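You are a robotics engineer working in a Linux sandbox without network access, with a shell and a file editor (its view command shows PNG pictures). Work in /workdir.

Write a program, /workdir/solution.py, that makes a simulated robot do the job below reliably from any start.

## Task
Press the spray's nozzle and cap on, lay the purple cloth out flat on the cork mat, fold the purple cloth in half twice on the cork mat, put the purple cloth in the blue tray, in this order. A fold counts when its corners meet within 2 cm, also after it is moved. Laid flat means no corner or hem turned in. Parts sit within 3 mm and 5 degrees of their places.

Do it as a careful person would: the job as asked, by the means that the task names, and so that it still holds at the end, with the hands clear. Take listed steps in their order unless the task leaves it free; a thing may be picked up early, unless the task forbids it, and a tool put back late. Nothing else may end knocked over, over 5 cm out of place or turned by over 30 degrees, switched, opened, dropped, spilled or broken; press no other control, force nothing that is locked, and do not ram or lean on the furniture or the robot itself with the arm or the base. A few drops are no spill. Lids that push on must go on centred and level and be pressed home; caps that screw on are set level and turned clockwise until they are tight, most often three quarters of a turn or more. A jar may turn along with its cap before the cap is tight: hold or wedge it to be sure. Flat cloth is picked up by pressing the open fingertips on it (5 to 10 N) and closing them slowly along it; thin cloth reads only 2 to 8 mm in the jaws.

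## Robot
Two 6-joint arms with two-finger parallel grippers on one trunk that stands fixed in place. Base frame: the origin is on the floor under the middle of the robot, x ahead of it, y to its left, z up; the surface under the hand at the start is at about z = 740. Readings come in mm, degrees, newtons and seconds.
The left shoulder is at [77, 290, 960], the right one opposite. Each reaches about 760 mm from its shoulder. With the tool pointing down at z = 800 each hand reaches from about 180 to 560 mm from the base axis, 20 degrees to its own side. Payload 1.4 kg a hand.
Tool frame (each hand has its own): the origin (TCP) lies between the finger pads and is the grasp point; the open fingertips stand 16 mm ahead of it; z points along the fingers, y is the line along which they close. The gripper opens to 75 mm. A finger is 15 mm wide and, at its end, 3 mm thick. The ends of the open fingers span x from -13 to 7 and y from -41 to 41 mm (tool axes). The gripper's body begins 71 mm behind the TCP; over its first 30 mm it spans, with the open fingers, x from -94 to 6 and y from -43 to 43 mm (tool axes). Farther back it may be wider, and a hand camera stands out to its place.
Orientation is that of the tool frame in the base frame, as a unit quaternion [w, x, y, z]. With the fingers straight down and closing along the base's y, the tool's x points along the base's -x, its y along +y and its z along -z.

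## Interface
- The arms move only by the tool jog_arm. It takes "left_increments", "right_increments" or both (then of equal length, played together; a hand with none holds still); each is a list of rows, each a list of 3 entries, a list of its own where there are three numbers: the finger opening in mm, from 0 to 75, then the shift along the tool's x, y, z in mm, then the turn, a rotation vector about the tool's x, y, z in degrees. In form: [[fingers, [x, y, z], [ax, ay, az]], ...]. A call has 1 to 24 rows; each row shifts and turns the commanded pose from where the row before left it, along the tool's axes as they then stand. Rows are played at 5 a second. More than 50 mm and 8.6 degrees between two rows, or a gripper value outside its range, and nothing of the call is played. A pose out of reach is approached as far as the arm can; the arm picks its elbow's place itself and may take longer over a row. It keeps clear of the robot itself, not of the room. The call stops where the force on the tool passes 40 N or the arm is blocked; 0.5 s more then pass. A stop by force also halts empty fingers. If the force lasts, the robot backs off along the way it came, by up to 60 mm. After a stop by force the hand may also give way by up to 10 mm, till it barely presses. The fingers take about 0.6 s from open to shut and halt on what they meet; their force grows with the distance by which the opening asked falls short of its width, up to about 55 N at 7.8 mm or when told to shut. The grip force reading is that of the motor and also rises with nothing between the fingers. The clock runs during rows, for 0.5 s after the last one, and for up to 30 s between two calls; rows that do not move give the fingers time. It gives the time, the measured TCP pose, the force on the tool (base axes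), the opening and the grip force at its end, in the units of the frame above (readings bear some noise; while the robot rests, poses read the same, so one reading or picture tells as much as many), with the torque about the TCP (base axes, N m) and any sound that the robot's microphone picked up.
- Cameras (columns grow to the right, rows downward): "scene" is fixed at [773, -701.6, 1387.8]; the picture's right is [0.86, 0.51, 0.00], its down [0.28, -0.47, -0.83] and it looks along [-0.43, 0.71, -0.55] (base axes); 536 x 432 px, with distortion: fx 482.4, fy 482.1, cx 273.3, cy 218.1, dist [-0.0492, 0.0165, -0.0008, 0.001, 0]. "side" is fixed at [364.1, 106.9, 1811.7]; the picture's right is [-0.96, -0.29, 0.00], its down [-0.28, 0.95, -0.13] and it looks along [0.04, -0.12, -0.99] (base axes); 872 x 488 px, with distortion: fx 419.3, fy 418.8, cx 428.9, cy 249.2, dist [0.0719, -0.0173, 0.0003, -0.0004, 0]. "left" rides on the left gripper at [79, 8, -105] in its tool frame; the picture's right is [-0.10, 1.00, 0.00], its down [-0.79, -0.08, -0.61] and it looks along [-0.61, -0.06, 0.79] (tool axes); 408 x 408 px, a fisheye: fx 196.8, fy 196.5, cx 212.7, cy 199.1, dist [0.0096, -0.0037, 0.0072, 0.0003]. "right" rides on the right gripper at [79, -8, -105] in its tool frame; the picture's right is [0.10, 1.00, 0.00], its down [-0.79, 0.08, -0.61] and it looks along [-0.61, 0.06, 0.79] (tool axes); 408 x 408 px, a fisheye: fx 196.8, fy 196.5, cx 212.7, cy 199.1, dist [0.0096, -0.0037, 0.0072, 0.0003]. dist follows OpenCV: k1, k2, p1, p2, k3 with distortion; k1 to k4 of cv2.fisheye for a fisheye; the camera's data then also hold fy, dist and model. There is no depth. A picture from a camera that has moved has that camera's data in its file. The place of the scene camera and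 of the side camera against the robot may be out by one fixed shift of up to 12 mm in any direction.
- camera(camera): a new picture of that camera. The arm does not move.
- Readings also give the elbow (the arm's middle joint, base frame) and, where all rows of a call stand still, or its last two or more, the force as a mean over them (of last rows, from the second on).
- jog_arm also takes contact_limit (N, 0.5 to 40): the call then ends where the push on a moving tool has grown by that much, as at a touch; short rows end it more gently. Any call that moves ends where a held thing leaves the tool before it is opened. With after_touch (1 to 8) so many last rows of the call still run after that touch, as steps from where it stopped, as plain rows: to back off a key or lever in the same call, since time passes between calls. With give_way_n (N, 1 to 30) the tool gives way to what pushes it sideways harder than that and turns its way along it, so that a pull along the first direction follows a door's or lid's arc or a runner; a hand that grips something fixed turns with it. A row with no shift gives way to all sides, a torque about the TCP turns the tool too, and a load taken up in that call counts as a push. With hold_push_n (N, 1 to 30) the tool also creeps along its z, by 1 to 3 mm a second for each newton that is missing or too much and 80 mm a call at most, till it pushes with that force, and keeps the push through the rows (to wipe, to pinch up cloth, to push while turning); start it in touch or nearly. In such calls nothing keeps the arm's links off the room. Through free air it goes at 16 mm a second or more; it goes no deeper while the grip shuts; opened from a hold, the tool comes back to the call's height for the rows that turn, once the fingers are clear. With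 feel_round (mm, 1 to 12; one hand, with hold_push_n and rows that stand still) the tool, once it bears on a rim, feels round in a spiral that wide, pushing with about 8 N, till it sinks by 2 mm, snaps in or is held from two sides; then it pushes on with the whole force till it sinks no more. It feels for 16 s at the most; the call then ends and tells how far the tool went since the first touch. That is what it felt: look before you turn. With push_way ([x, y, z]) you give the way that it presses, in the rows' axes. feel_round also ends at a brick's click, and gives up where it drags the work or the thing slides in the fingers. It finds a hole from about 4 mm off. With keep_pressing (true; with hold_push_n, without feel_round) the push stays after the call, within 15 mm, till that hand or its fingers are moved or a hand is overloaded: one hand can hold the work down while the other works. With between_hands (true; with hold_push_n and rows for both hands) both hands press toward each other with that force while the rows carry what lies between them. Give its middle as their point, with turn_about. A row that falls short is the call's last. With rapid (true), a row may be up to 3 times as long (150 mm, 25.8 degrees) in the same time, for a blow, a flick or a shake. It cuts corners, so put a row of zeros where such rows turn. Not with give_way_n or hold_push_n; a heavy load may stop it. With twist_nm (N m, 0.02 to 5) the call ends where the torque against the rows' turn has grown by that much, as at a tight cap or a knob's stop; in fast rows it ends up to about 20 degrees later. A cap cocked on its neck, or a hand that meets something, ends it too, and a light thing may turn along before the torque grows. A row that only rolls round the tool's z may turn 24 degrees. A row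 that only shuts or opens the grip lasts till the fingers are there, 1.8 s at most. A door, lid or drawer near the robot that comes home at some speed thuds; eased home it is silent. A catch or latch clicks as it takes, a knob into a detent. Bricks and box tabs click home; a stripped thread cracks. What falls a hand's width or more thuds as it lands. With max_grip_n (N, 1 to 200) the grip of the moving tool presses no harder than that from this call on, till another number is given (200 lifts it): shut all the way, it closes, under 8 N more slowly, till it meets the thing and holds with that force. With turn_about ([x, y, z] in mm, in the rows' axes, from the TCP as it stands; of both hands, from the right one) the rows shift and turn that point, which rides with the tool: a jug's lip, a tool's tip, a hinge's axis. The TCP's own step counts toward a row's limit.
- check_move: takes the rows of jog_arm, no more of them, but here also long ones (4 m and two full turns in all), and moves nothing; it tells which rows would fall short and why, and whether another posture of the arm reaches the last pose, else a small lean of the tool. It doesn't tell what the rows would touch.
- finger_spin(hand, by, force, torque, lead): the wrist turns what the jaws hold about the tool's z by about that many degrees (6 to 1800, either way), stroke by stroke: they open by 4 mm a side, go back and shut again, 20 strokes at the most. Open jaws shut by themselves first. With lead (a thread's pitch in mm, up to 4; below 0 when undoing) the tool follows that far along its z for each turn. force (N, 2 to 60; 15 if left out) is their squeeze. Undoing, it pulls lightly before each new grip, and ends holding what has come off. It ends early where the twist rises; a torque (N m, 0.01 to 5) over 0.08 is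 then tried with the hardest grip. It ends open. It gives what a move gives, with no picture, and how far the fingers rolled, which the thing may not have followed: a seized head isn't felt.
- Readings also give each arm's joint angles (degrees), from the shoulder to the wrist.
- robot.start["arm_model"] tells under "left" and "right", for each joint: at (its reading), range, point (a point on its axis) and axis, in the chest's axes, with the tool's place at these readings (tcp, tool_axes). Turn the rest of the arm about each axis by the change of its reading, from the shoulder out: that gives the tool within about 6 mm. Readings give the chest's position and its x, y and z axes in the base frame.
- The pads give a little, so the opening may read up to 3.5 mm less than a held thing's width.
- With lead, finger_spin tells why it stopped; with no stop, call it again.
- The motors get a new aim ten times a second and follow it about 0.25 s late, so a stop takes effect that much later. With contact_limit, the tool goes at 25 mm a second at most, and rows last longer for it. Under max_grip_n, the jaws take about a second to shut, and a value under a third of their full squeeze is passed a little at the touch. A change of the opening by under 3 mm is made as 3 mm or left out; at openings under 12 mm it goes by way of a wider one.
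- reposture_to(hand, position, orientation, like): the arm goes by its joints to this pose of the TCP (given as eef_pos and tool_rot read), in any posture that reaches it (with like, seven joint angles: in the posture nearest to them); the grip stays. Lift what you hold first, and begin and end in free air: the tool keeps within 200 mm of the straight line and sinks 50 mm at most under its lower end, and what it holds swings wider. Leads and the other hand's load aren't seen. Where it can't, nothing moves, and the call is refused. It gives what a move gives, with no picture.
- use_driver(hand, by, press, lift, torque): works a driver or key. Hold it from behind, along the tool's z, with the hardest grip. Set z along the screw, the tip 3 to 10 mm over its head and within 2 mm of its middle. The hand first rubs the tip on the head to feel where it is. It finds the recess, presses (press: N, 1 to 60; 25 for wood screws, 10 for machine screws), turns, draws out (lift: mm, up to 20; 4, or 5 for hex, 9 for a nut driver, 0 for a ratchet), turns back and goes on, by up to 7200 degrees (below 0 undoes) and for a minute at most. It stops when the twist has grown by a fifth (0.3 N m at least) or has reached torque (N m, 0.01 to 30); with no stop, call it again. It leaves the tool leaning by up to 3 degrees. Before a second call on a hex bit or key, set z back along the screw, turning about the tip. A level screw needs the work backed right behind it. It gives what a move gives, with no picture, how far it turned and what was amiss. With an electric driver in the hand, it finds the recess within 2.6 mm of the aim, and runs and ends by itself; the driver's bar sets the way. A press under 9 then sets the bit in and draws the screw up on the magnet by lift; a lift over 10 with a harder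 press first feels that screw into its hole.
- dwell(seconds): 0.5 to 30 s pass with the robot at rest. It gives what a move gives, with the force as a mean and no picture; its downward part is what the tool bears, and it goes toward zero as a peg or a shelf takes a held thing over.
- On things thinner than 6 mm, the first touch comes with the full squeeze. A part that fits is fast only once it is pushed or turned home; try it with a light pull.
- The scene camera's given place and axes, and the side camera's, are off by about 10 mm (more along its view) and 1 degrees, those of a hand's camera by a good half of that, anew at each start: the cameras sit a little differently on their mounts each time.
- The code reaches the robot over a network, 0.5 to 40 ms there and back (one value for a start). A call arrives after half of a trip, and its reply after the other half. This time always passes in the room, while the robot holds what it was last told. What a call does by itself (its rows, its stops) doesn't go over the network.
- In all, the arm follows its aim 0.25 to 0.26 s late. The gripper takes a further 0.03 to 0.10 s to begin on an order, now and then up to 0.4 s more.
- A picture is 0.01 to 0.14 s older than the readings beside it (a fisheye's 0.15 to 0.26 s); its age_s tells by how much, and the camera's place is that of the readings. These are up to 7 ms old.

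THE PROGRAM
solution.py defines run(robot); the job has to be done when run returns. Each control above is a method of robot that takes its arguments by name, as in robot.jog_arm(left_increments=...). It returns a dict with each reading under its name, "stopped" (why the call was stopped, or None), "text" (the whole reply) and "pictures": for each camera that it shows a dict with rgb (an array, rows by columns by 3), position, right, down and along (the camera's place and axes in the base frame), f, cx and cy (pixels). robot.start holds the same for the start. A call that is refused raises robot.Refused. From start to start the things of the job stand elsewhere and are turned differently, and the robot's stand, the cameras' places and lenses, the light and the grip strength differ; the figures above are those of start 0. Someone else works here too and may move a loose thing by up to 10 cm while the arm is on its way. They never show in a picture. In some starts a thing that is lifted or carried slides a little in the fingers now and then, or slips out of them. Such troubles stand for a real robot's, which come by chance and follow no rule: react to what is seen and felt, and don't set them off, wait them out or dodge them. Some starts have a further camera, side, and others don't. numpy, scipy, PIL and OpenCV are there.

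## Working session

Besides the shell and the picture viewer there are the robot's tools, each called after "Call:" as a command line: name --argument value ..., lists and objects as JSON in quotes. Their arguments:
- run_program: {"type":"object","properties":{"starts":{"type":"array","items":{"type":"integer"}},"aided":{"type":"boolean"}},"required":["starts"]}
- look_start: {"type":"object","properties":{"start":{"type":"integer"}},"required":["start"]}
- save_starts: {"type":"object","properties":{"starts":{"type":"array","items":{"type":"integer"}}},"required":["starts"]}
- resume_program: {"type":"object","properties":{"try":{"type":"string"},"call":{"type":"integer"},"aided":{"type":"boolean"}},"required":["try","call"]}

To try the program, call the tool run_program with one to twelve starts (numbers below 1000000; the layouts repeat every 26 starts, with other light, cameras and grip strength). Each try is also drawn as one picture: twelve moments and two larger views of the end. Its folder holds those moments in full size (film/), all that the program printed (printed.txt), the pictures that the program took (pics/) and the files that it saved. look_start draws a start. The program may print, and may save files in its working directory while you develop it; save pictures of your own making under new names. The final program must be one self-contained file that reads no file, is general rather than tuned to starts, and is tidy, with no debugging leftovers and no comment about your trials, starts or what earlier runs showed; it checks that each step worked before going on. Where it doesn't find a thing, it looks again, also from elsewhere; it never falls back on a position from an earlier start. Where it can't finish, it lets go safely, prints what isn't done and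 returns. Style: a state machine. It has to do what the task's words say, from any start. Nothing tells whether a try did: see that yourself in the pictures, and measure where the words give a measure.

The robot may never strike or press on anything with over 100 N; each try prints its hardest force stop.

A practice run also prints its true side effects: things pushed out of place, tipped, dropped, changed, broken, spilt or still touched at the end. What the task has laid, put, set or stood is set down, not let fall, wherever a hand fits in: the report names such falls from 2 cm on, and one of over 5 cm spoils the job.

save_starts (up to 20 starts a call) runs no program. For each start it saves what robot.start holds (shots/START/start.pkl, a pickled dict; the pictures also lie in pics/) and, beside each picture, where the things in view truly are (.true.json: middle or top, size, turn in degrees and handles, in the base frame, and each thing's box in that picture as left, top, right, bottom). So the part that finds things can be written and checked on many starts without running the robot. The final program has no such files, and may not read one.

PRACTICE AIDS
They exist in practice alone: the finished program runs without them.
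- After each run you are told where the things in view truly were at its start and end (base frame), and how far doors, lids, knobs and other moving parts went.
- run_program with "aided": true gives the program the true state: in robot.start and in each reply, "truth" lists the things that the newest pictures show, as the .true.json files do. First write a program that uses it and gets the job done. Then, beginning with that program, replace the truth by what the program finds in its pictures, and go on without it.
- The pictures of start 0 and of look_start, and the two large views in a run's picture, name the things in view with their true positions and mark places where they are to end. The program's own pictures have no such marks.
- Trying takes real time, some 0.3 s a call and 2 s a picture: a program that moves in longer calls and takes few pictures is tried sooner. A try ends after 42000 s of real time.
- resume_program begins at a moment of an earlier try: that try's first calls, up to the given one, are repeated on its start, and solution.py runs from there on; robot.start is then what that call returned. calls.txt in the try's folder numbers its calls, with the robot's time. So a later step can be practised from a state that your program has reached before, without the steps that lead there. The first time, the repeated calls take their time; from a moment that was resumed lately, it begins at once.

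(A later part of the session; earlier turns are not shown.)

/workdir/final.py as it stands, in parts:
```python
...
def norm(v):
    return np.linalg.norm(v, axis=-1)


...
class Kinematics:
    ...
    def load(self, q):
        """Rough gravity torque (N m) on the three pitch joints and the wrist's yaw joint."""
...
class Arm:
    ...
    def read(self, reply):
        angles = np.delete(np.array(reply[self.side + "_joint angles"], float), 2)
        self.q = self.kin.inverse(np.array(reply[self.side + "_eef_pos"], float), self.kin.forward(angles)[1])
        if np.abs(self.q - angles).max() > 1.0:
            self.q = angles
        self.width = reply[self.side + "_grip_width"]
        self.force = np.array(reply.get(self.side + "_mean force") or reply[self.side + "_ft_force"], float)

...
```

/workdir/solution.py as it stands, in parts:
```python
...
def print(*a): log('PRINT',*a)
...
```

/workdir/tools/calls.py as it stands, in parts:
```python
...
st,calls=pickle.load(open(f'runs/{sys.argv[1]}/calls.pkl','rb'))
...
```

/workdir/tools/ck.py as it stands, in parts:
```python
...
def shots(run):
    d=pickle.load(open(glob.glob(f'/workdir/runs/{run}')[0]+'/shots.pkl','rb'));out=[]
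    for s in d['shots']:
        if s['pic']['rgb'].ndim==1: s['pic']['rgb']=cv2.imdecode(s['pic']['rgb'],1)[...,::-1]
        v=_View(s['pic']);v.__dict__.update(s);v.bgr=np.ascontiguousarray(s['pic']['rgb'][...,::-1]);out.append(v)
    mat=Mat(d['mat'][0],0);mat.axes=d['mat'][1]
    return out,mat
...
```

View /workdir/view/a.png

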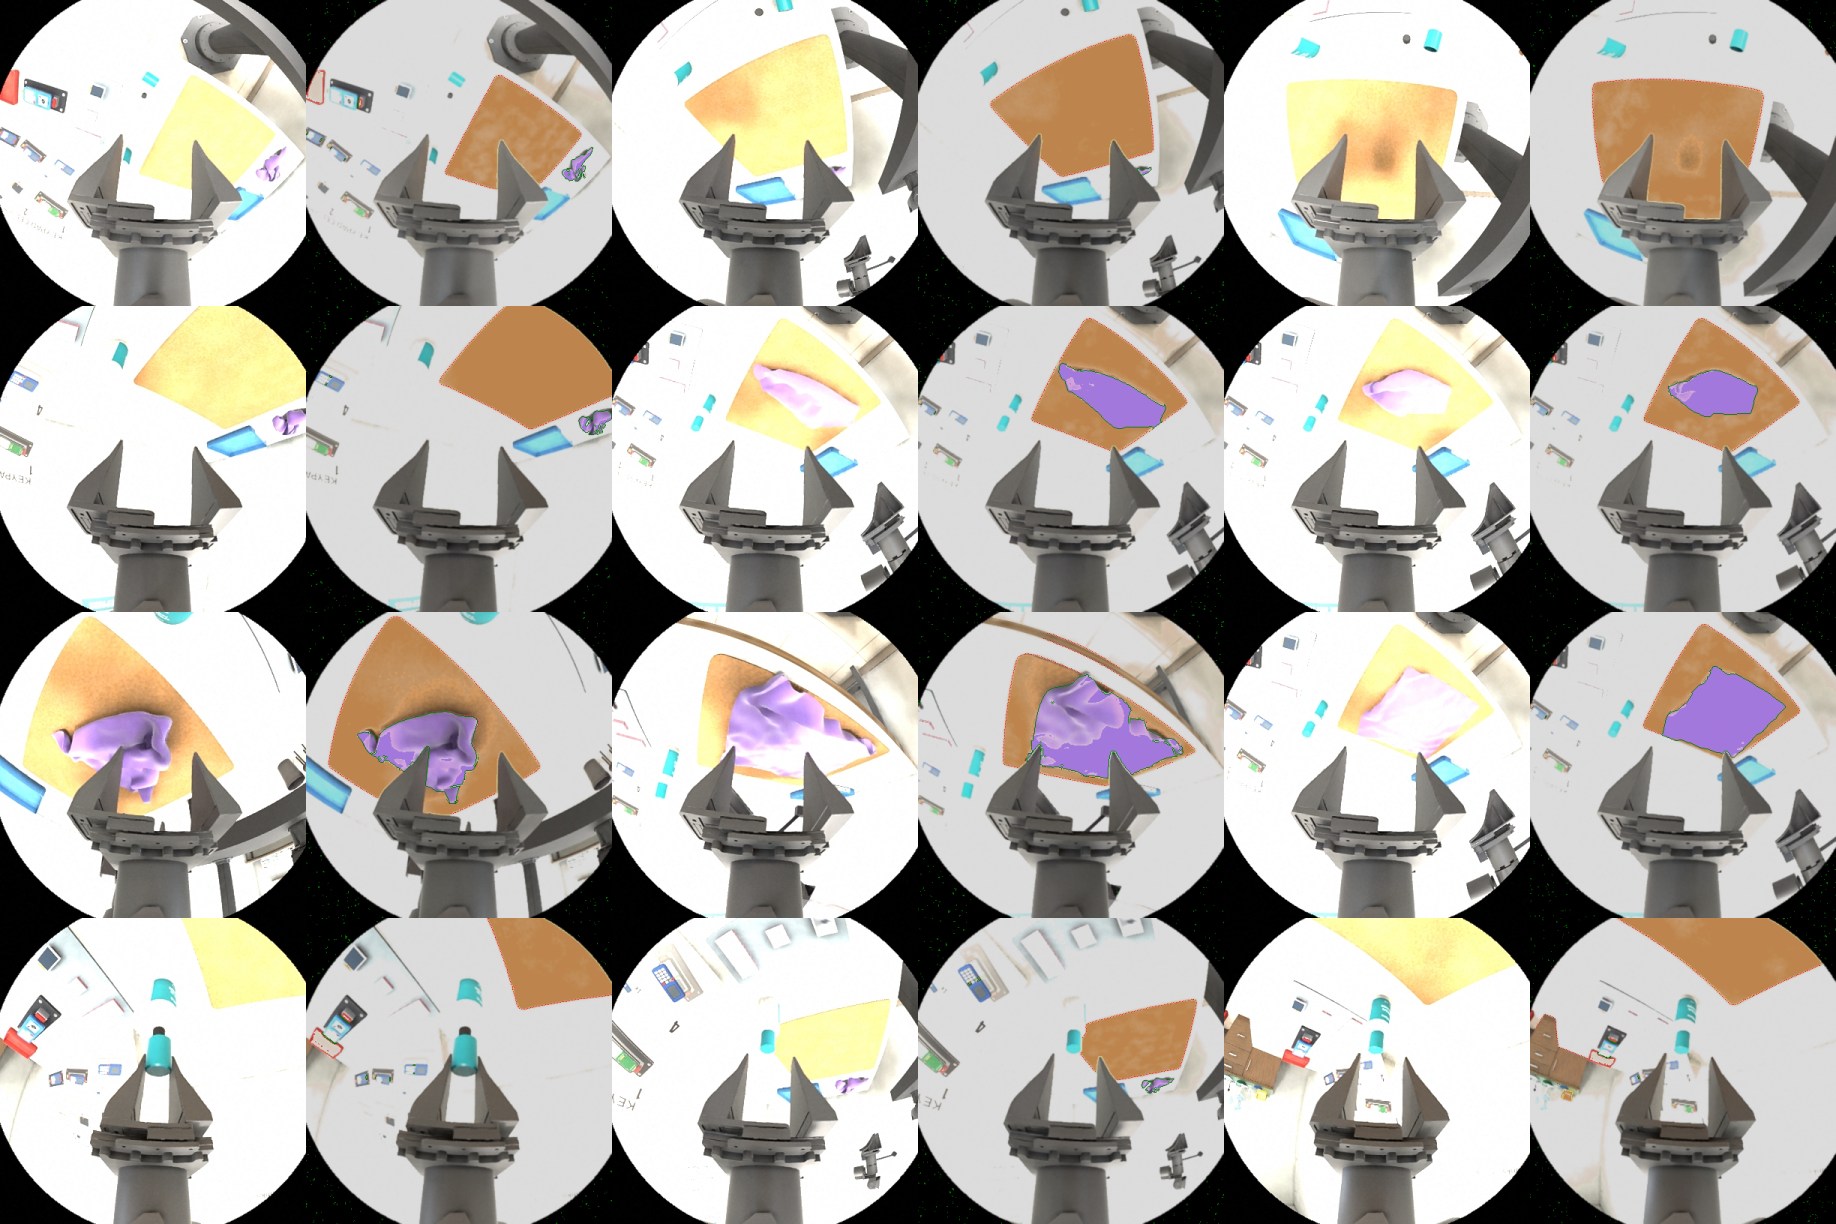

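```bash
cd /workdir; awk '/STATE take_end/{f=1} f{print} /STATE press|STATE open_square|STATE stow/{if(f) exit}' runs/143_start87/dev.txt | cut -c1-240; echo; d=$(grep -l "STATE fold_second" runs/142_start*/dev.txt | head -1); echo $d; awk '/STATE take_end/{f=1} f{print} /STATE press|STATE open_square|STATE stow/{if(f) exit}' $d | cut -c1-240; diff <(cat $(dirname $d)/solution.py) runs/143_start87/solution.py | cut -c1-200
```

```text
[442] STATE take_end 581.2
[442]    corner [-1,0] 0:[8,-2,3] 1:[1,3,2]
[446]    hover right (-5, 35) 0.0
[446]    corner [2,6] 2:[9,-2,6] 3:[0,5,3]
[450]    rake [('r', 21.0, (-5, 35), '[-4,4,2]', 2.8, 6)]
[452]     taken r w2.4 (-7, 36, 1) 2:[4,-13,-2] 3:[-1,-2,10]
[457]     far r w2.4 (-8, 37, 1) 0:[15,-3,3] 1:[18,-6,4]
[457]    under 0.0 1.0
[458]     lifted r w2.4 (-8, 37, 1) 2:[2,-14,-3] 3:[-2,-2,10]
[458] STATE fold_second 600.0
[458]    lean 35.0
[461]     arc w2.4 2 2:[1,-14,-7] 3:[5,-3,8] | 0:[16,-5,3] 1:[19,-7,4] 2:[37,57,34]
[463]     down r w2.4 (-40, 18, 35) 0:[16,-5,3] 1:[19,-7,4] 2:[42,57,36]
[466]     laid r w17.8 (-26, 34, 5) 0:[16,-5,3] 1:[19,-7,4] 2:[22,58,11] 3:[24,50,10]
[466]    GOAL2 [[515.83, 80.59, -0.1, -0.99, -0.99, 0.1], [490.14, -218.26, 0.1, 0.99, -0.99, 0.1]]
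[466] STATE check_second 612.7
[470]    QUAD fold2 area 0.27 sides [170.9 142.2 155.9 159.8] gaps [26.9  8.7  2.2 10.7] wob 22.2
[470]    TRUE fold2 0.29 top 780.0 sides [ 3. 65.  8. 56.] z [ 3.  4. 11. 10.]
[470]    MISS2 fold2 max 65 first ['[8,1,-1]', '[-2,-2,-1]'] second ['[54,-13,-7]', '[64,-10,-7]']
[473]    closeup fold2 -165 89 160
[473]    APART [6,22,22]
[474]     PILE measured top 37 DAB-C [-54,13,7] [-62,12,8] [2,2,1] C [497,-203,746] max 65
[474] STATE press_corners 620.9

runs/142_start27/dev.txt
[502] STATE take_end 695.5
[502]    corner [1,5] 1:[0,3,1] 2:[8,7,31]
[506]    hover right (0, 38) 0.0
[506]    corner [0,4] 0:[2,7,3] 3:[16,6,19]
[510]    rake [('r', 21.0, (0, 38), '[-4,3,0]', 2.0, 8)]
[512]     taken r w2.0 (0, 39, 0) 0:[-2,2,-2] 3:[-2,-16,14]
[517]     far r w2.0 (0, 39, 0) 1:[2,8,1] 2:[13,2,26]
[517]    under 0.0 0.73
[518]     lifted r w2.0 (0, 39, 0) 0:[-1,1,-2] 3:[-1,-16,14]
[518] STATE fold_second 714.4
[518]    lean 5.0
[521]     arc w2.0 1 0:[-2,2,-2] 1:[29,-8,-16] 2:[22,-22,-16] 3:[0,-19,10] | 0:[32,12,15] 1:[1,2,1] 2:[7,-13,1] 3:[29,-10,27]
[523]     down r w2.0 (-2, 25, 5) 0:[34,7,15] 1:[1,2,1] 2:[8,-14,1] 3:[31,-15,27]
[526]     laid r w18.0 (0, 25, 0) 0:[22,-4,10] 1:[1,2,1] 2:[8,-14,3] 3:[3,-7,2]
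[526]    GOAL2 [[522.41, 129.58, -0.0, -1.0, -1.0, 0.0], [515.35, -162.95, 0.0, 1.0, -1.0, 0.0]]
[526] STATE check_second 727.7
[530]    QUAD fold2 area 0.25 sides [146.7 148.3 152.2 149.9] gaps [3.3 9.1 5.5 4.5] wob 6.3
[530]    TRUE fold2 0.25 top 770.0 sides [23. 17.  8. 20.] z [10.  1.  3.  2.]
[530]    MISS2 fold2 max 23 first ['[-4,18,8]', '[-15,-8,-2]'] second ['[-5,-21,-9]', '[6,5,1]']
[533]    closeup fold2 -139 88 159
[533]    APART [20,22,22]
[534]     PILE measured top 27 DAB-C [5,21,9] [9,3,1] [15,8,2] C [514,-162,744] max 23
[534] STATE press_corners 736.1
2a3
> import time
7d7
< from scipy.spatial.distance import pdist
8a9
> from scipy.spatial.distance import pdist
444a446,449
> # What the fits raise on a picture that shows too little.
> UNREADABLE = (ValueError, IndexError)
> 
> 
574c579
<         if all(np.abs(pose[0] - self.q).max() > 5.0 for pose in self.model.poses):
---
>         if len(self.model.poses) < 80 and all(np.abs(pose[0] - self.q).max() > 5.0 for pose in self.model.poses):
1390c1395,1396
< SHUT, FIRM = 1.2, 0.9
---
> SHUT = 1.2  # the opening asked for to hold cloth
> FIRM = 0.9  # the least opening read with a fresh grip on it
1539c1545
<     return max(rig.mat.centre[0] - 30.0, PAR['edge'])
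---
>     return max(rig.mat.centre[0] - 30.0, 430.0)
1611c1617
<         self.widen(PAR['ease'] - 3.0 * np.clip(pull - 2.6, -0.5, 3.0), 0)
---
>         self.widen(-9.0 - 3.0 * np.clip(pull - 2.6, -0.5, 3.0), 0)
1633,1634c1639,1640
<         inset = 14.0 + PAR['depth0'] * np.tan(np.radians(np.clip(90.0 - corner.angle, 0.0, 35.0)))
<         holds[arm] = Hold(corner.point, unit(other - (other @ side) * side), side, PAR['depth0'], inset, turn)
---
>         inset = Hold.INSET + Hold.DEPTH * np.tan(np.radians(np.clip(90.0 - corner.angle, 0.0, 35.0)))
>         holds[arm] = Hold(corner.point, unit(other - (other @ side) * side), side, Hold.DEPTH, inset, turn)
1642c1648
<     pairs = [(hem_cost(seen, a, b) + PAR['again'] * all(any(norm((c.point - p)[:2]) < 65.0 for p in last) for c in (a, b)), a, b)
---
>     pairs = [(hem_cost(seen, a, b) + 60.0 * all(any(norm((c.point - p)[:2]) < 65.0 for p in last) for c in (a, b)), a, b)
1681c1687,1688
<     span.go([stage(start + way * 60.0, 240.0), stage(start + way * level, 240.0)] + [stage(end - way * back, z) for back, z in PAR['prof']])
---
>     span.go([stage(start + way * 60.0, 240.0), stage(start + way * level, 240.0),
>              stage(end - way * 24.0, 75.0), stage(end - way * 7.0, 32.0), stage(end, 12.0)])
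1699c1706
<     let_fall(rig, {arm: unit(at_height(arm.axes[:, 1], 0.0)) * sign for arm, sign in signs.items()}, *PAR['fall0'])
---
>     let_fall(rig, {arm: unit(at_height(arm.axes[:, 1], 0.0)) * sign for arm, sign in signs.items()}, 22.0, (9.0, 5.0), 20.0)
1730c1737
<     OUTSIDE = 10.0
---
>     DEPTH, INSET, OUTSIDE = 21.0, 14.0, 10.0
1732c1739
<     def __init__(self, corner, way, side, depth, inset=14.0, turn=0.0):
---
>     def __init__(self, corner, way, side, depth=DEPTH, inset=INSET, turn=0.0):
1816a1824
>     push, dip, leads, slack = (7.0, 1.3, (2.0, 0.0), 0.0) if layers == 1 else (20.0, 1.6, (3.0, 4.0), 8.0)
1825,1826c1833,1834
<         slide(rig, empty, postures, openings, PAR['pushes'][layers - 1], 14.0, (1.3, PAR['dip2'])[layers - 1], PAR['leads'][layers - 1])
<         rig.play({arm: path(arm.pose, (arm.point + UP * 14.0 + hold.way * PAR['slack'][layers - 1], arm.axes)) for arm, hold in empty.items()})
---
>         slide(rig, empty, postures, openings, push, 14.0, dip, leads)
>         rig.play({arm: path(arm.pose, (arm.point + UP * 14.0 + hold.way * slack, arm.axes)) for arm, hold in empty.items()})
1870c1878
<         rise(rig, [arm], UP * 30.0 + hold.way * PAR['slack'][2])
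---
>         rise(rig, [arm], UP * 30.0 + hold.way * 16.0)
1875c1883
<         if arm in holding(rig) and arm.width > PAR['two'] and ground >= cloth:
---
>         if arm in holding(rig) and arm.width > 1.95 and ground >= cloth:
1878c1886
<         hold.depth += PAR['more2']
---
>         hold.depth += 2.0
1905c1913
<         return {arm: goal.pin + goal.way * PAR['back1'] - goal.side * PAR['out1'][arm is rig.right] for arm, goal in goals.items()}
---
>         return {arm: goal.pin - goal.way * 2.0 + goal.side * (4.0 if arm is rig.left else -5.5) for arm, goal in goals.items()}
1912c1920
<     top = max(22.0, np.sqrt((pull - level) * PAR['lift1']))
---
>     top = max(22.0, np.sqrt((pull - level) * 310.0))
1917c1925,1926
<     go(starts, ends(), [(share, height, 0.0) for share, height in PAR['arc1'][0] if share * 250.0 > pull - level])
---
>     arc = [(0.04, 35.0, 0.0), (0.22, 70.0, 0.0), (0.46, 112.0, 0.0), (0.66, 92.0, 0.0)]
>     go(starts, ends(), [stage for stage in arc if stage[0] * 250.0 > pull - level])
1920,1921c1929,1936
<     go(starts, ends(), PAR['down1'], 10.0)
<     lay_on(rig, goals, {arm: end + UP * PAR['down1'][-1][1] for arm, end in ends().items()}, *PAR['fall1'])
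---
>     go(starts, ends(), [(0.76, 68.0, 0.0), (0.9, 34.0, 15.0), (1.0, 11.0, 15.0)], 10.0)
>     lay_on(rig, goals, {arm: end + UP * 11.0 for arm, end in ends().items()}, 22.0, (9.0, 5.0), 24.0)
> 
> 
> # Stages of the second fold: the hand's bearing from the crease, its height, its share of the first distance, its turn, lean and added tilt.
> SWING = [(20, 65, 0.97, -5, 5, -5), (45, 90, 0.97, -20, 10, -10), (70, 75, 0.98, -35, 15, -15), (90, 58, 0.98, -45, 20, -15),
>          (110, 50, 0.98, -45, 25, -15), (130, 46, 0.98, -35, 30, -15), (150, 42, 0.98, -22, 35, -15), (168, 32, 0.99, -8, 40, -15),
>          (180, 15, 1.0, 0, 40, -15)]
1928,1929c1943
<     A stage is the hand's bearing from there, its height, its distance against that at the start, and its turn, lean and added tilt.
<     The less the hand can lean at the end, the farther the corners fall from it, so it stops short."""
---
>     The less room it has to lean at the end, the farther the corners fall from it, so it stops short."""
1932,1934c1946,1949
<     leans = np.arange(PAR['lean2'], -11.0, -5.0)
<     last = np.array([leaning(tool_axes(heading(hold.way) + 90.0, first - 15.0), hold.way, lean) for lean in leans])
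<     most = leans[(strain(arm, *tip_pose(goal.pin + UP * PAR['arc2'][-1][1], last)) + np.arange(len(leans)) * 10.0).argmin()]
---
>     _, height, _, _, lean, tilt = SWING[-1]
>     less = np.arange(0.0, 51.0, 5.0)
>     last = np.array([leaning(tool_axes(heading(hold.way) + 90.0, first + tilt), hold.way, lean - each) for each in less])
>     most = lean - less[(strain(arm, *tip_pose(goal.pin + UP * height, last)) + 2.0 * less).argmin()]
1936,1937c1951
<     short = (leans[0] - most) / 4.0
<     middle = (start + goal.pin + goal.way * short - goal.side * (3.5 + short / 2.0)) / 2.0
---
>     middle = (start + goal.pin + goal.way * ((lean - most) / 7.0 - 1.5) - goal.side * 2.5) / 2.0
1939,1940c1953,1954
<     for bearing, height, share, turn, lean, tilt in PAR['arc2']:
<         level = np.sqrt(share ** 2 - (max(height - 14.0, 0.0) / norm(start - middle)) ** 2)
---
>     for bearing, height, share, turn, lean, tilt in SWING:
>         level = np.sqrt(share ** 2 - ((height - 14.0) / norm(start - middle)) ** 2)
1945c1959
<     lay_on(rig, {arm: goal}, {arm: points[-1]}, *PAR['fall2'])
---
>     lay_on(rig, {arm: goal}, {arm: points[-1]}, 18.0, (12.0, 8.0), 26.0)
1979c1993
<     stroke(rig, {arm: -way * ((inside + outside) / 2.0 + PAR['lead3'])}, (inside + outside, SHUT), 8.0 + 2.0 * misses)
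---
>     stroke(rig, {arm: -way * ((inside + outside) / 2.0 + 3.0)}, (inside + outside, SHUT), 8.0 + 2.0 * misses)
1990c2004
<     for x, y, z in PAR['track']:
---
>     for x, y, z in ((-185, -228, 26), (-128, -140, 52), (-60, -38, 52), (-10, 33, 42), (20, 74, 30)):
1996c2010
<     yaws = np.maximum(np.array(turns) - 90.0, np.interp(rig.tray.local(track)[:, 1], *PAR['yaws']))
---
>     yaws = np.maximum(np.array(turns) - 90.0, np.interp(rig.tray.local(track)[:, 1], (-200.0, -20.0, 70.0), (-60.0, -22.0, 0.0)))
2001c2015
<     for part in np.split(picks, np.searchsorted(rig.tray.local(track[picks])[:, 1], PAR['parts'])):
---
>     for part in np.split(picks, np.searchsorted(rig.tray.local(track[picks])[:, 1], (-130.0, -10.0))):
2004c2018
<     let_fall(rig, {arm: along(90.0)}, *PAR['fall3'])
---
>     let_fall(rig, {arm: along(90.0)}, 16.0, (0.0, 5.0))
2032c2046
<     return cloth, inner * answers.max(0) / np.hypot(PAR['k'] * grain, PAR['floor'])
---
>     return cloth, inner * answers.max(0) / np.hypot(4.0 * grain, 0.015)
2048,2050c2062,2064
<         cells = cells[norm(cells - cells[cells.sum(1).argmin()]) < PAR['near']]
<         points = [cells[(cells @ way[:2]).argmin()] for way in along(np.array(PAR['fan']))]
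<         seed, ways = np.min(points, axis=0) + PAR['seed'], -along(np.arange(5.0, 86.0, 2.0))[:, :2]
---
>         cells = cells[norm(cells - cells[cells.sum(1).argmin()]) < 45.0]
>         points = [cells[(cells @ way[:2]).argmin()] for way in along(vec(20.0, 45.0, 70.0, 79.0))]
>         seed, ways = np.min(points, axis=0) + 40.0, -along(np.arange(5.0, 86.0, 2.0))[:, :2]
2061c2075
<         points += [middle[notch.argmax(), :2]] if notch.max() > PAR['notch'] else []
---
>         points += [middle[notch.argmax(), :2]] if notch.max() > 3.0 else []
2100,2101c2114,2115
<     lower(rig, {arm: spot + inward * 30.0}, postures, 10.0, PAR['h7'] + 6.0, 2)
<     rig.play({arm: path(arm.aimed, (arm.aimed[0] - inward * (30.0 - PAR['in7']) - UP * 6.0, arm.aimed[1]), 5.0)})
---
>     lower(rig, {arm: spot + inward * 30.0}, postures, 10.0, 20.0, 2)
>     rig.play({arm: path(arm.aimed, (arm.aimed[0] - inward * 27.0 - UP * 6.0, arm.aimed[1]), 5.0)})
2103,2104c2117,2118
<     for _ in range(PAR['n7']):
<         stroke(rig, {arm: np.zeros(3)}, (10.0, 10.0), PAR['push7'])
---
>     for _ in range(2):
>         stroke(rig, {arm: np.zeros(3)}, (10.0, 10.0), 5.0)
2120a2135,2137
>     # Limits for a fold's measure, which allows for the pile's height. In the tray it also has to leave room for hidden corners.
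>     MEET_ONCE, MEET_ON_MAT, MEET_IN_TRAY = 18.0, 22.5, 16.5
>     SECONDS = 26000.0
2123c2140
<         self.rig = Rig(robot)
---
>         self.rig, self.deadline = Rig(robot), time.monotonic() + self.SECONDS
2255c2272
<         self.rig.tray = find_tray(self.rig)
---
>         self.rig.tray, self.setbacks = find_tray(self.rig), 0
2267c2284
<         return {arm: Hold.on(quad, along(0.0), along(-90.0 * arm.kin.sign), PAR['depth1']) for arm in self.rig.arms}
---
>         return {arm: Hold.on(quad, along(0.0), along(-90.0 * arm.kin.sign)) for arm in self.rig.arms}
2271c2288
<         if self.rig.reply["t"] > PAR['patience'] + 700.0:
---
>         if time.monotonic() > self.deadline:
2277a2295,2297
>         if self.setbacks > 5:
>             self.setbacks = 0
>             return self.fetch_cloth
2284,2286c2304,2307
<         stuck = len(self.areas) > 10 or len(self.areas) > 4 and max(self.areas[-4:]) < min(max(self.areas[:-4]) + 0.03, 0.88)
<         away = np.abs(self.rig.mat.local(seen.centre)).max() > 170.0
<         return self.fetch_cloth if stuck or away else self.spread_cloth
---
>         stuck = len(self.areas) > 4 and max(self.areas[-4:]) < min(max(self.areas[:-4]) + 0.03, 0.88)
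>         tired = len(self.areas) > (15 if seen.area > 0.8 else 10)
>         heaped, away = seen.area < 0.22, np.abs(self.rig.mat.local(seen.centre)).max() > 170.0
>         return self.fetch_cloth if stuck or tired or heaped or away else self.spread_cloth
2291c2312,2314
<         fetch(self.rig, self.seen, sorted(self.seen.corners, key=lambda corner: norm(corner.point - self.rig.mat.centre) + corner.angle))
---
>         corners = sorted(self.seen.corners, key=lambda corner: norm(corner.point - self.rig.mat.centre) + corner.angle)
>         tried = max(self.setbacks - 2, 0)
>         fetch(self.rig, self.seen, corners[tried:] + corners[:tried])
2300c2323
<         return self.spread_from(self.seen.corners, *((20.0, 36.0) if self.seen.area > 0.66 else (26.0, 44.0)), self.seen.area > PAR['rakefrom'])
---
>         return self.spread_from(self.seen.corners, *((20.0, 36.0) if self.seen.area > 0.66 else (26.0, 44.0)), by_edges=True)
2339c2362
<         if not (self.on_mat(quad.corners) and 137.0 < short[0] and short[1] < PAR["short"] and SIDE - 17.0 < long[0] and long[1] < SIDE + PAR['long']):
---
>         if not (self.on_mat(quad.corners) and 132.0 < short[0] and short[1] < 162.0 and SIDE - 17.0 < long[0] and long[1] < SIDE + 14.0):
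2341c2364
<         for bearing, limit in ((-45.0, PAR['meet1']), (45.0, PAR['meet1'] + 10.0)):
---
>         for bearing, limit in ((-45.0, self.MEET_ONCE), (45.0, self.MEET_ONCE + 12.0)):
2350c2373
<         return self.spread_from([corner for corner in self.seen.corners if corner.point[0] > self.seen.centre[0]], 36.0, 44.0, PAR['rakestrip'])
---
>         return self.spread_from([corner for corner in self.seen.corners if corner.point[0] > self.seen.centre[0]], 36.0, 44.0)
2361c2384,2385
<         self.hold, self.goal = (Hold.on(Quad(self.seen), along(way), along(180.0), depth, PAR['inset2']) for way, depth in ((-90.0, PAR['depth2']), (90.0, 22.0)))
---
>         self.hold = Hold.on(Quad(self.seen), along(-90.0), along(180.0), Hold.DEPTH, 16.0)
>         self.goal = Hold.on(Quad(self.seen), along(90.0), along(180.0), Hold.DEPTH + 1.0, 16.0)
2377c2401
<         if 125.0 < quad.sides.min() and quad.sides.max() < PAR['quarter']:
---
>         if 125.0 < quad.sides.min() and quad.sides.max() < 195.0:
2379,2380c2403,2404
<             k = norm(quad.corners - self.pile.hold.corner).argmin()
<             self.apart = max(self.pile.apart, quad.sides[k] - 140.5, quad.sides[k - 1] - 150.0)
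---
>             hems, _, crease, ends = np.roll(quad.sides, -norm(quad.corners - self.pile.hold.corner).argmin())
>             self.apart = max(self.pile.apart, (hems + crease) / 2.0 - 143.5, hems - 149.0, ends - 151.0, abs(hems - crease) - 8.0)
2385,2389c2409,2410
<         """How much is added to the limits for a fold. They begin well inside 2 cm, and widen as the time runs out."""
<         return np.interp(self.rig.reply["t"] / PAR['patience'], (0.2, 0.6, 0.9, 1.0), (0.0, 2.5, 7.0, 20.0))
< 
<     def good_enough(self, allowance=0.0):
<         return self.apart < PAR['meet'] + self.leniency + allowance
---
>         """How much is added to the limits for a fold when little time is left to make a better one."""
>         return np.interp(self.deadline - time.monotonic(), (1000.0, 1800.0, 3300.0, 7000.0, 9000.0), (20.0, 7.5, 4.0, 2.5, 0.0))
2396c2417
<         if self.pile and self.pile.spread < PAR['nearly'] and self.pile.apart > PAR['meet'] and not self.pressed:
---
>         if self.pile and self.pile.spread < self.MEET_ON_MAT and self.pile.apart > self.MEET_IN_TRAY and not self.pressed:
2398c2419
<         if self.on_mat(self.seen.points) and self.good_enough(PAR['allow']):
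---
>         if self.on_mat(self.seen.points) and self.apart < self.MEET_ON_MAT + self.leniency:
2428c2449
<         if np.abs(rig.tray.local(seen.points)).max() < Tray.HALF + 8.0 and self.good_enough():
---
>         if np.abs(rig.tray.local(seen.points)).max() < Tray.HALF + 8.0 and self.apart < self.MEET_IN_TRAY + self.leniency:
2463c2484
<         if len(arms) == 2:
---
>         if len(arms) == 2 or arms and self.setbacks > 5:
2490c2511
<             except (Failed, robot.Refused) as trouble:
---
>             except (Failed, robot.Refused, *UNREADABLE) as trouble:
2712c2733
<         while state and state.__name__ not in STOP and now()<G.get('TMAX',400):
---
>         while state and state.__name__ not in STOP and (now()<G.get('TMAX',400) or MATTRUE[0] is None):
2715,2716c2736,2737
<             except (Failed,w.Refused) as e:
<                 log('FAILED',e); job.setbacks+=1; state=None if G.get('NOREC') else job.recover
---
>             except (Failed,w.Refused,*UNREADABLE) as e:
>                 log('FAILED',e,__import__('traceback').format_exc()*isinstance(e,UNREADABLE)); job.setbacks+=1; state=None if G.get('NOREC') else job.recover
2719c2740
<             if state and state.__name__=='finish' and G.get('LOOP'): log('DONE',now()); job.visits={}; state=job.start_over('again',job.open_square)
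---
>             if state and state.__name__=='finish' and G.get('LOOP') and MATTRUE[0] is not None: log('DONE',now()); job.visits={}; state=job.start_over('again',job.open_square)
2913c2934
< LOOP=1;TMAX=1500;M1=99;M2=99;PAR.update(meet=20.,meet1=20.)
---
> LOOP=1;TMAX=1500;M1=99;M2=99
```

```bash
cd /workdir; grep -n "SWING" runs/143_start87/solution.py final.py | cut -c1-330; echo; grep -n "arc2" runs/142_start27/solution.py | cut -c1-600; python3 - <<'E'
import ast,collections
for f in ('runs/143_start87/solution.py','final.py'):
    t=ast.parse(open(f).read()); c=collections.defaultdict(list)
    for n in t.body:
        if isinstance(n,(ast.FunctionDef,ast.ClassDef)): c[n.name].append(n.lineno)
        elif isinstance(n,ast.Assign):
            for x in n.targets:
                for y in ast.walk(x):
                    if isinstance(y,ast.Name) and isinstance(y.ctx,ast.Store): c[y.id].append(n.lineno)
    print(f,{k:v for k,v in c.items() if len(v)>1})
E
```

```text
runs/143_start87/solution.py:1934:SWING = [(20, 65, 0.97, -5, 5, -5), (45, 90, 0.97, -20, 10, -10), (70, 75, 0.98, -35, 15, -15), (90, 58, 0.98, -45, 20, -15),
runs/143_start87/solution.py:1946:    _, height, _, _, lean, tilt = SWING[-1]
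runs/143_start87/solution.py:1953:    for bearing, height, share, turn, lean, tilt in SWING:
runs/143_start87/solution.py:2886:SWING=[(20,65,.9,-5,5,-5),(45,90,.9,-20,10,-10),(70,75,.92,-35,15,-15),(90,58,.92,-45,20,-15),(110,50,.95,-45,25,-15),(130,46,.95,-35,30,-15),(150,42,.98,-22,35,-15)]
runs/143_start87/solution.py:2889:REL2=dict(low=dict(back2=6.,arc2=SWING+[(168,32,.99,-8,40,-15),(180,15,1.,0,40,-15)],fall2=(18.,(12.,8.),26.)),
runs/143_start87/solution.py:2890:          high=dict(back2=8.,arc2=SWING+[(168,38,.99,-8,40,-15),(180,32,1.,0,40,-15)],fall2=(18.,(12.,8.),0.)))
final.py:1918:SWING = [(20, 65, 0.97, -5, 5, -5), (45, 90, 0.97, -20, 10, -10), (70, 75, 0.98, -35, 15, -15), (90, 58, 0.98, -45, 20, -15),
final.py:1930:    _, height, _, _, lean, tilt = SWING[-1]
final.py:1936:    for bearing, height, share, turn, lean, tilt in SWING:

1934:    most = leans[(strain(arm, *tip_pose(goal.pin + UP * PAR['arc2'][-1][1], last)) + np.arange(len(leans)) * 10.0).argmin()]
1939:    for bearing, height, share, turn, lean, tilt in PAR['arc2']:
2754:  arc2=[[(20,65,.98,-5,5,-5),(45,90,.98,-20,10,-10)],[(70,75,.98,-35,15,-15),(90,58,.98,-45,20,-15)],[(110,50,.98,-45,25,-15)],[(130,46,.98,-35,30,-15)],[(150,42,.98,-22,35,-15)],[(168,32,.99,-8,40,-15),(180,14,1.,0,40,-15)]])
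2777:PAR.update(dips=(1.3,1.6),pushes=(7.,20.),leads=(2.,3.),slack=(0.,8.,16.),arc2=arcs(.9,.92,.95))
2848:    if 'arc' in v: PAR['arc2']=ARC[v['arc']]
2850:PAR.update(out1=(-4.,14.),overs=(7.,4.),depth2=22.,inset2=18.,arc2=ARC['fast'],track=TRACK['line'])
2860:  arc2=[(20,65,.9,-5,5,-5),(45,90,.9,-20,10,-10),(70,75,.92,-35,15,-15),(90,58,.92,-45,20,-15),(110,50,.95,-45,25,-15),(130,46,.95,-35,30,-15),(150,42,.98,-22,35,-15),(168,32,.99,-8,40,-15),(180,17,1.,0,40,-15)])
2868:REL2=dict(low=dict(back2=6.,arc2=SWING+[(168,32,.99,-8,40,-15),(180,15,1.,0,40,-15)],fall2=(18.,(12.,8.),26.)),
2869:          high=dict(back2=8.,arc2=SWING+[(168,38,.99,-8,40,-15),(180,32,1.,0,40,-15)],fall2=(18.,(12.,8.),0.)))
2905:    if 'sw' in PAR: PAR['arc2']=swing(*dict(n=(.9,.92,.95),w=(.97,.98,.98))[PAR['sw']])
2908:PAR.update(out1=(-2.,3.),back1=-2.,back2=-2.,depth2=21.,inset2=16.,arc2=swing(.97,.98,.98),nearly=22.,meet=19.3,n7=2,short=162.,long=14.)
runs/143_start87/solution.py {'View': [145, 2540], 'HAND_BALLS': [637, 639], 'SWING': [1934, 2886], 'run': [2504, 2612], 'draw': [2667, 2770, 2865, 2873, 2882, 2892, 2924], 'closeups': [2692, 2782, 2849, 2905, 2919], 'stack': [2776, 2818]}
final.py {'HAND_BALLS': [651, 653]}
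```

```bash
cd /workdir; cat tools/calls.py; cat tools/dev.sh; python3 - <<'E'
import pickle
c=pickle.load(open('runs/143_start90/calls.pkl','rb'))
print(type(c),len(c)); print(str(c[700])[:1500])
E
sed -n '/^def run(robot)/,$p' src/dev.py | head -40 | cut -c1-220
```

```text
import pickle,sys,numpy as np
st,calls=pickle.load(open(f'runs/{sys.argv[1]}/calls.pkl','rb'))
for n,name,k,r in calls:
    if int(sys.argv[2])<=n<=int(sys.argv[3]):
        print(n,r['t'],{a[0]:len(b) if isinstance(b,list) else b for a,b in k.items()},*[(s[0],np.round(r[s+'_eef_pos']).astype(int).tolist(),np.round(np.delete(r[s+'_joint angles'],2)).astype(int).tolist(),r[s+'_grip_width'],np.round(r[s+'_ft_force']).astype(int).tolist()) for s in ('left','right') if s+'_increments' in k],(r.get('stopped') or '')[:70],r.get('heard') or '')
#!/bin/bash
# usage: dev.sh "python settings"   (dev build of the state machine)
cd /workdir; (cat src/kin.py src/view.py src/calib.py src/arm.py src/plan.py src/parts.py src/spray.py src/clothsee.py src/cloth.py src/fold.py src/pile.py src/job.py src/main.py src/dev.py src/exp_base.py src/exp_job.py src/exp_fold3.py src/exp_fold4.py src/exp_fold5.py $EXTRA; echo "STOP=();CHECK=()"; echo "$1") > solution.py; python3 -m py_compile solution.py
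<class 'tuple'> 2
def run(robot):
    rig,extra=begin(robot)
    try: experiment(W[0],rig,extra)
    except Exception:
        log(traceback.format_exc()); builtins.print('EXC',traceback.format_exc()[-100:])
    finally: dump()Traceback (most recent call last):
  File "<stdin>", line 3, in <module>
IndexError: tuple index out of range
```

```bash
cd /workdir; cat > tools/tray.py <<'E'
import pickle,sys,glob,re,numpy as np
for d in sorted(glob.glob(f'runs/{sys.argv[1]}')):
    st,calls=pickle.load(open(d+'/calls.pkl','rb'))
    states=[(int(m[1]),m[2]) for m in re.finditer(r'\[(\d+)\] STATE (\w+)',open(d+'/dev.txt').read())]
    last=None;ln=0
    for n,name,k,r in calls:
        tr=r.get('truth')
        if not tr: continue
        things=tr if isinstance(tr,list) else sum(tr.values(),[]) if isinstance(tr,dict) else []
        for t in things:
            if t.get('name')==(sys.argv[2] if len(sys.argv)>2 else 'blue tray'):
                p=np.array(t.get('top') or t.get('middle'))[:2]
                if last is not None and np.linalg.norm(p-last)>1.5:
                    print(d[5:],ln,n,p-last,[s for i,s in states if i<=ln][-1],[s for i,s in states if i<n][-1],p)
                last=p;ln=n
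E
python3 tools/tray.py '14[0-3]_*'
```

```text
(no output)
```

```bash
cd /workdir; sed -n 1,110p src/dev.py | cut -c1-220; python3 - <<'E'
import pickle
st,c=pickle.load(open('runs/143_start90/calls.pkl','rb'))
print(len(c)); print([ (x[1],list(x[3].keys())) for x in c if x[1]=='camera'][50])
E
```

```text
import time,types,pickle,os,io,builtins,traceback
np.set_printoptions(precision=1,suppress=True,linewidth=160)
_log=open('dev.txt','w')
NCALL=[0];CALLS=[]
def log(*a):
    builtins.print(f'[{NCALL[0]}]',*[np.round(x,2) if isinstance(x,float) else x for x in a],file=_log,flush=True)
class Wrap:
    def __init__(s,robot): s.r=robot;s.start=robot.start;s.Refused=robot.Refused;s.truth={};s.note(robot.start);s.pics=[];s.rig=None
    def note(s,r):
        for t in r.get('truth') or []:
            if 'centre' in t or t['name'] not in s.truth: s.truth[t['name']]=t
    def __getattr__(s,n):
        def f(**k):
            r=getattr(s.r,n)(**k);NCALL[0]+=1;s.note(r)
            if n!='camera': CALLS.append((NCALL[0],n,k,{a:b for a,b in r.items() if a not in('pictures','truth','text')}))
            if r.get('stopped'): log('STOP',n,r['stopped'])
            for l in r.get('text','').split('\n'):
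                if l and not l.startswith(('t:','left_','right_','chest','left joints','right joints','stopped in row','stops so far','hardest press')) and n!='camera': log('TEXT',l[:300])
            return r
        return f
SHOTS=[]
_View=View
class View(_View):
    def __init__(s,p):
        super().__init__(p); s.pic=p; s.n=NCALL[0]; s.tag=''
        w=W[0]
        if w is not None:
            s.truth=dict(w.truth)
            if w.rig is not None and w.rig.mat is not None: s.arms={a.side:(a.pose,a.width,a.q,a.model.camera_mount()) for a in w.rig.arms}
        SHOTS.append(s)
        if len(SHOTS)>12: SHOTS[-12]=types.SimpleNamespace(**{k:v for k,v in SHOTS[-12].__dict__.items() if k!='image' and (k!='pic' or SHOTS[-12].tag or globals().get('ALLSHOTS'))})
W=[None]
def dump():
    rig=W[0].rig
    for s in SHOTS:
        if hasattr(s,'pic') and s.pic['rgb'].ndim==3:
            s.pic=dict(s.pic,rgb=cv2.imencode('.png' if s.fisheye and not s.tag.startswith(('corner','survey_look')) else '.jpg',np.ascontiguousarray(s.pic['rgb'][...,::-1]))[1].ravel())
    pickle.dump(({a:b for a,b in W[0].start.items() if a not in('pictures','truth','text')},CALLS),open('calls.pkl','wb'))
    pickle.dump(dict(mat=(rig.mat.centre,rig.mat.axes) if rig and rig.mat else None,shots=[{k:v for k,v in s.__dict__.items() if k in('pic','n','tag','truth','arms','origin','axes','mount')} for s in SHOTS if s.tag or gl
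def T(name):
    return [t for n,t in W[0].truth.items() if name in n][0]
def world(p):
    m=W[0].rig.mat
    return m.centre+(np.array(p,float)-MATTRUE[0])@m.axes.T
MATTRUE=[None]
class _P(pickle.Pickler):
    def persistent_id(s,o): return 'robot' if o is W[0] else None
    def reducer_override(s,o):
        if isinstance(o,type) and globals().get(o.__name__) is o and o.__name__ in MINE: return _cls,(o.__name__,)
        return NotImplemented
def _cls(n): return globals()[n]
def _enc(o,seen):
    if o is W[0]: return ('@robot',)
    if isinstance(o,type): return ('@cls',o.__name__)
    if type(o).__name__ in MINE:
        if id(o) in seen: return ('@ref',id(o))
        seen.add(id(o)); return ('@obj',type(o).__name__,id(o),_enc({k:v for k,v in o.__dict__.items() if k not in('reply','pic','truth','seen','arms0','recheck')},seen))
    if isinstance(o,dict): return ('@dict',[(_enc(k,seen),_enc(v,seen)) for k,v in o.items()])
    if isinstance(o,list): return [_enc(v,seen) for v in o]
    if isinstance(o,tuple): return ('@tup',[_enc(v,seen) for v in o])
    return o
def _dec(o,seen):
    if isinstance(o,list): return [_dec(v,seen) for v in o]
    if isinstance(o,tuple):
        if o[0]=='@robot': return W[0]
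        if o[0]=='@cls': return globals()[o[1]]
        if o[0]=='@ref': return seen[o[1]]
        if o[0]=='@tup': return tuple(_dec(v,seen) for v in o[1])
        if o[0]=='@dict': return {_dec(k,seen):_dec(v,seen) for k,v in o[1]}
        x=seen[o[2]]=object.__new__(globals()[o[1]]);x.__dict__.update(_dec(o[3],seen));return x
    return o
class _Mine:
    def __contains__(s,n): return isinstance(globals().get(n),type) and getattr(globals()[n],'__module__','')==Rig.__module__ and n!='Wrap'
MINE=_Mine()
def checkpoint(name,extra=None):
    rig=W[0].rig
    rig.left.play([None])
    W[0].truth['@last']={k:v for k,v in LAST.items() if k in('prs','before')}
    pickle.dump((_enc((rig,extra),set()),NCALL[0],MATTRUE[0],W[0].truth),open(f'ck_{rig.reply["t"]:.1f}.pkl','wb'))
    log('CHECKPOINT',name,'t',rig.reply['t'],'call',NCALL[0])
def begin(robot):
    W[0]=w=Wrap(robot)
    if robot.start['t']>0:
        import glob
        fs=sorted(glob.glob(f'/workdir/runs/*/ck_{robot.start["t"]:.1f}.pkl'))
        for f in fs[::-1]:
            st,NCALL[0],MATTRUE[0],tr=pickle.load(open(f,'rb'))
            rig,extra=_dec(st,{})
            if norm(rig.right.kin.forward(rig.right.q)[0]-robot.start['right_eef_pos'])<1.5: break
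        else: raise SystemExit('no checkpoint '+str(fs))
        w.truth={**tr,**w.truth};LAST.update(tr.get('@last',{}));w.rig=rig;[a.resync(False) for a in rig.arms];rig.reply=robot.start
        return rig,extra
    if 'cork mat' in w.truth: MATTRUE[0]=np.array(w.truth['cork mat']['top'])
    return None,None
def run(robot):
    rig,extra=begin(robot)
    try: experiment(W[0],rig,extra)
    except Exception:
        log(traceback.format_exc()); builtins.print('EXC',traceback.format_exc()[-100:])
    finally: dump()
784Traceback (most recent call last):
  File "<stdin>", line 3, in <module>
IndexError: list index out of range
```

```bash
cd /workdir; cat > tools/tray.py <<'E'
import pickle,sys,glob,re,numpy as np
for d in sorted(glob.glob(f'runs/{sys.argv[1]}')):
    try: S=pickle.load(open(d+'/shots.pkl','rb'))['shots']
    except Exception: continue
    states=[(int(m[1]),m[2]) for m in re.finditer(r'\[(\d+)\] STATE (\w+)',open(d+'/dev.txt').read())]
    last=None;ln=0
    for s in S:
        t=s.get('truth',{}).get(sys.argv[2] if len(sys.argv)>2 else 'blue tray'); n=s['n']
        if not t: continue
        p=np.array(t.get('centre') or t.get('top'))[:2]
        if last is not None and np.linalg.norm(p-last)>1.5:
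            print(d[5:],ln,n,p-last,[s for i,s in states if i<=ln][-1],[s for i,s in states if i<n][-1],p)
        last=p;ln=n
E
python3 tools/tray.py '14[0-3]_*'; python3 tools/tray.py '14[0-3]_*' 'screen spray bottle' | grep -v _part
```

```text
140_start56 386 405 [0. 2.] spread_cloth look_at_cloth [733. 262.]
140_start56 1022 1054 [1. 3.] spread_cloth look_at_cloth [734. 265.]
140_start59 512 535 [-1.  5.] spread_cloth look_at_cloth [632. 315.]
140_start59 1097 1118 [0. 4.] spread_cloth look_at_cloth [632. 320.]
140_start66 840 861 [2. 5.] spread_cloth look_at_cloth [735. 265.]
141_start59 91 112 [2. 3.] spread_cloth look_at_cloth [635. 313.]
141_start59 241 261 [1. 5.] spread_cloth look_at_cloth [636. 318.]
141_start59 566 584 [1. 3.] spread_cloth look_at_cloth [637. 321.]
141_start76 90 120 [1. 6.] spread_cloth look_at_cloth [684. 316.]
142_start26 352 372 [1. 4.] spread_cloth look_at_cloth [634. 314.]
142_start32 316 333 [0. 3.] spread_cloth look_at_cloth [633. 263.]
142_start39 830 850 [1. 3.] spread_cloth look_at_cloth [684. 263.]
142_start42 675 690 [1. 4.] spread_cloth look_at_cloth [684. 314.]
142_start43 322 338 [1. 2.] spread_cloth look_at_cloth [734. 262.]
142_start43 535 554 [-1.  2.] spread_cloth look_at_cloth [733. 264.]
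142_start45 894 910 [1. 5.] spread_cloth look_at_cloth [684. 265.]
143_start82 568 586 [ 2. 10.] spread_cloth look_at_cloth [735. 270.]
143_start86 768 791 [0. 4.] spread_cloth look_at_cloth [633. 264.]
143_start90 703 742 [ 8. 14.] spread_cloth look_at_cloth [691. 324.]
143_start92 568 593 [3. 1.] spread_cloth look_at_cloth [736. 262.]
143_start92 721 747 [10. 19.] spread_cloth look_at_cloth [746. 281.]
```

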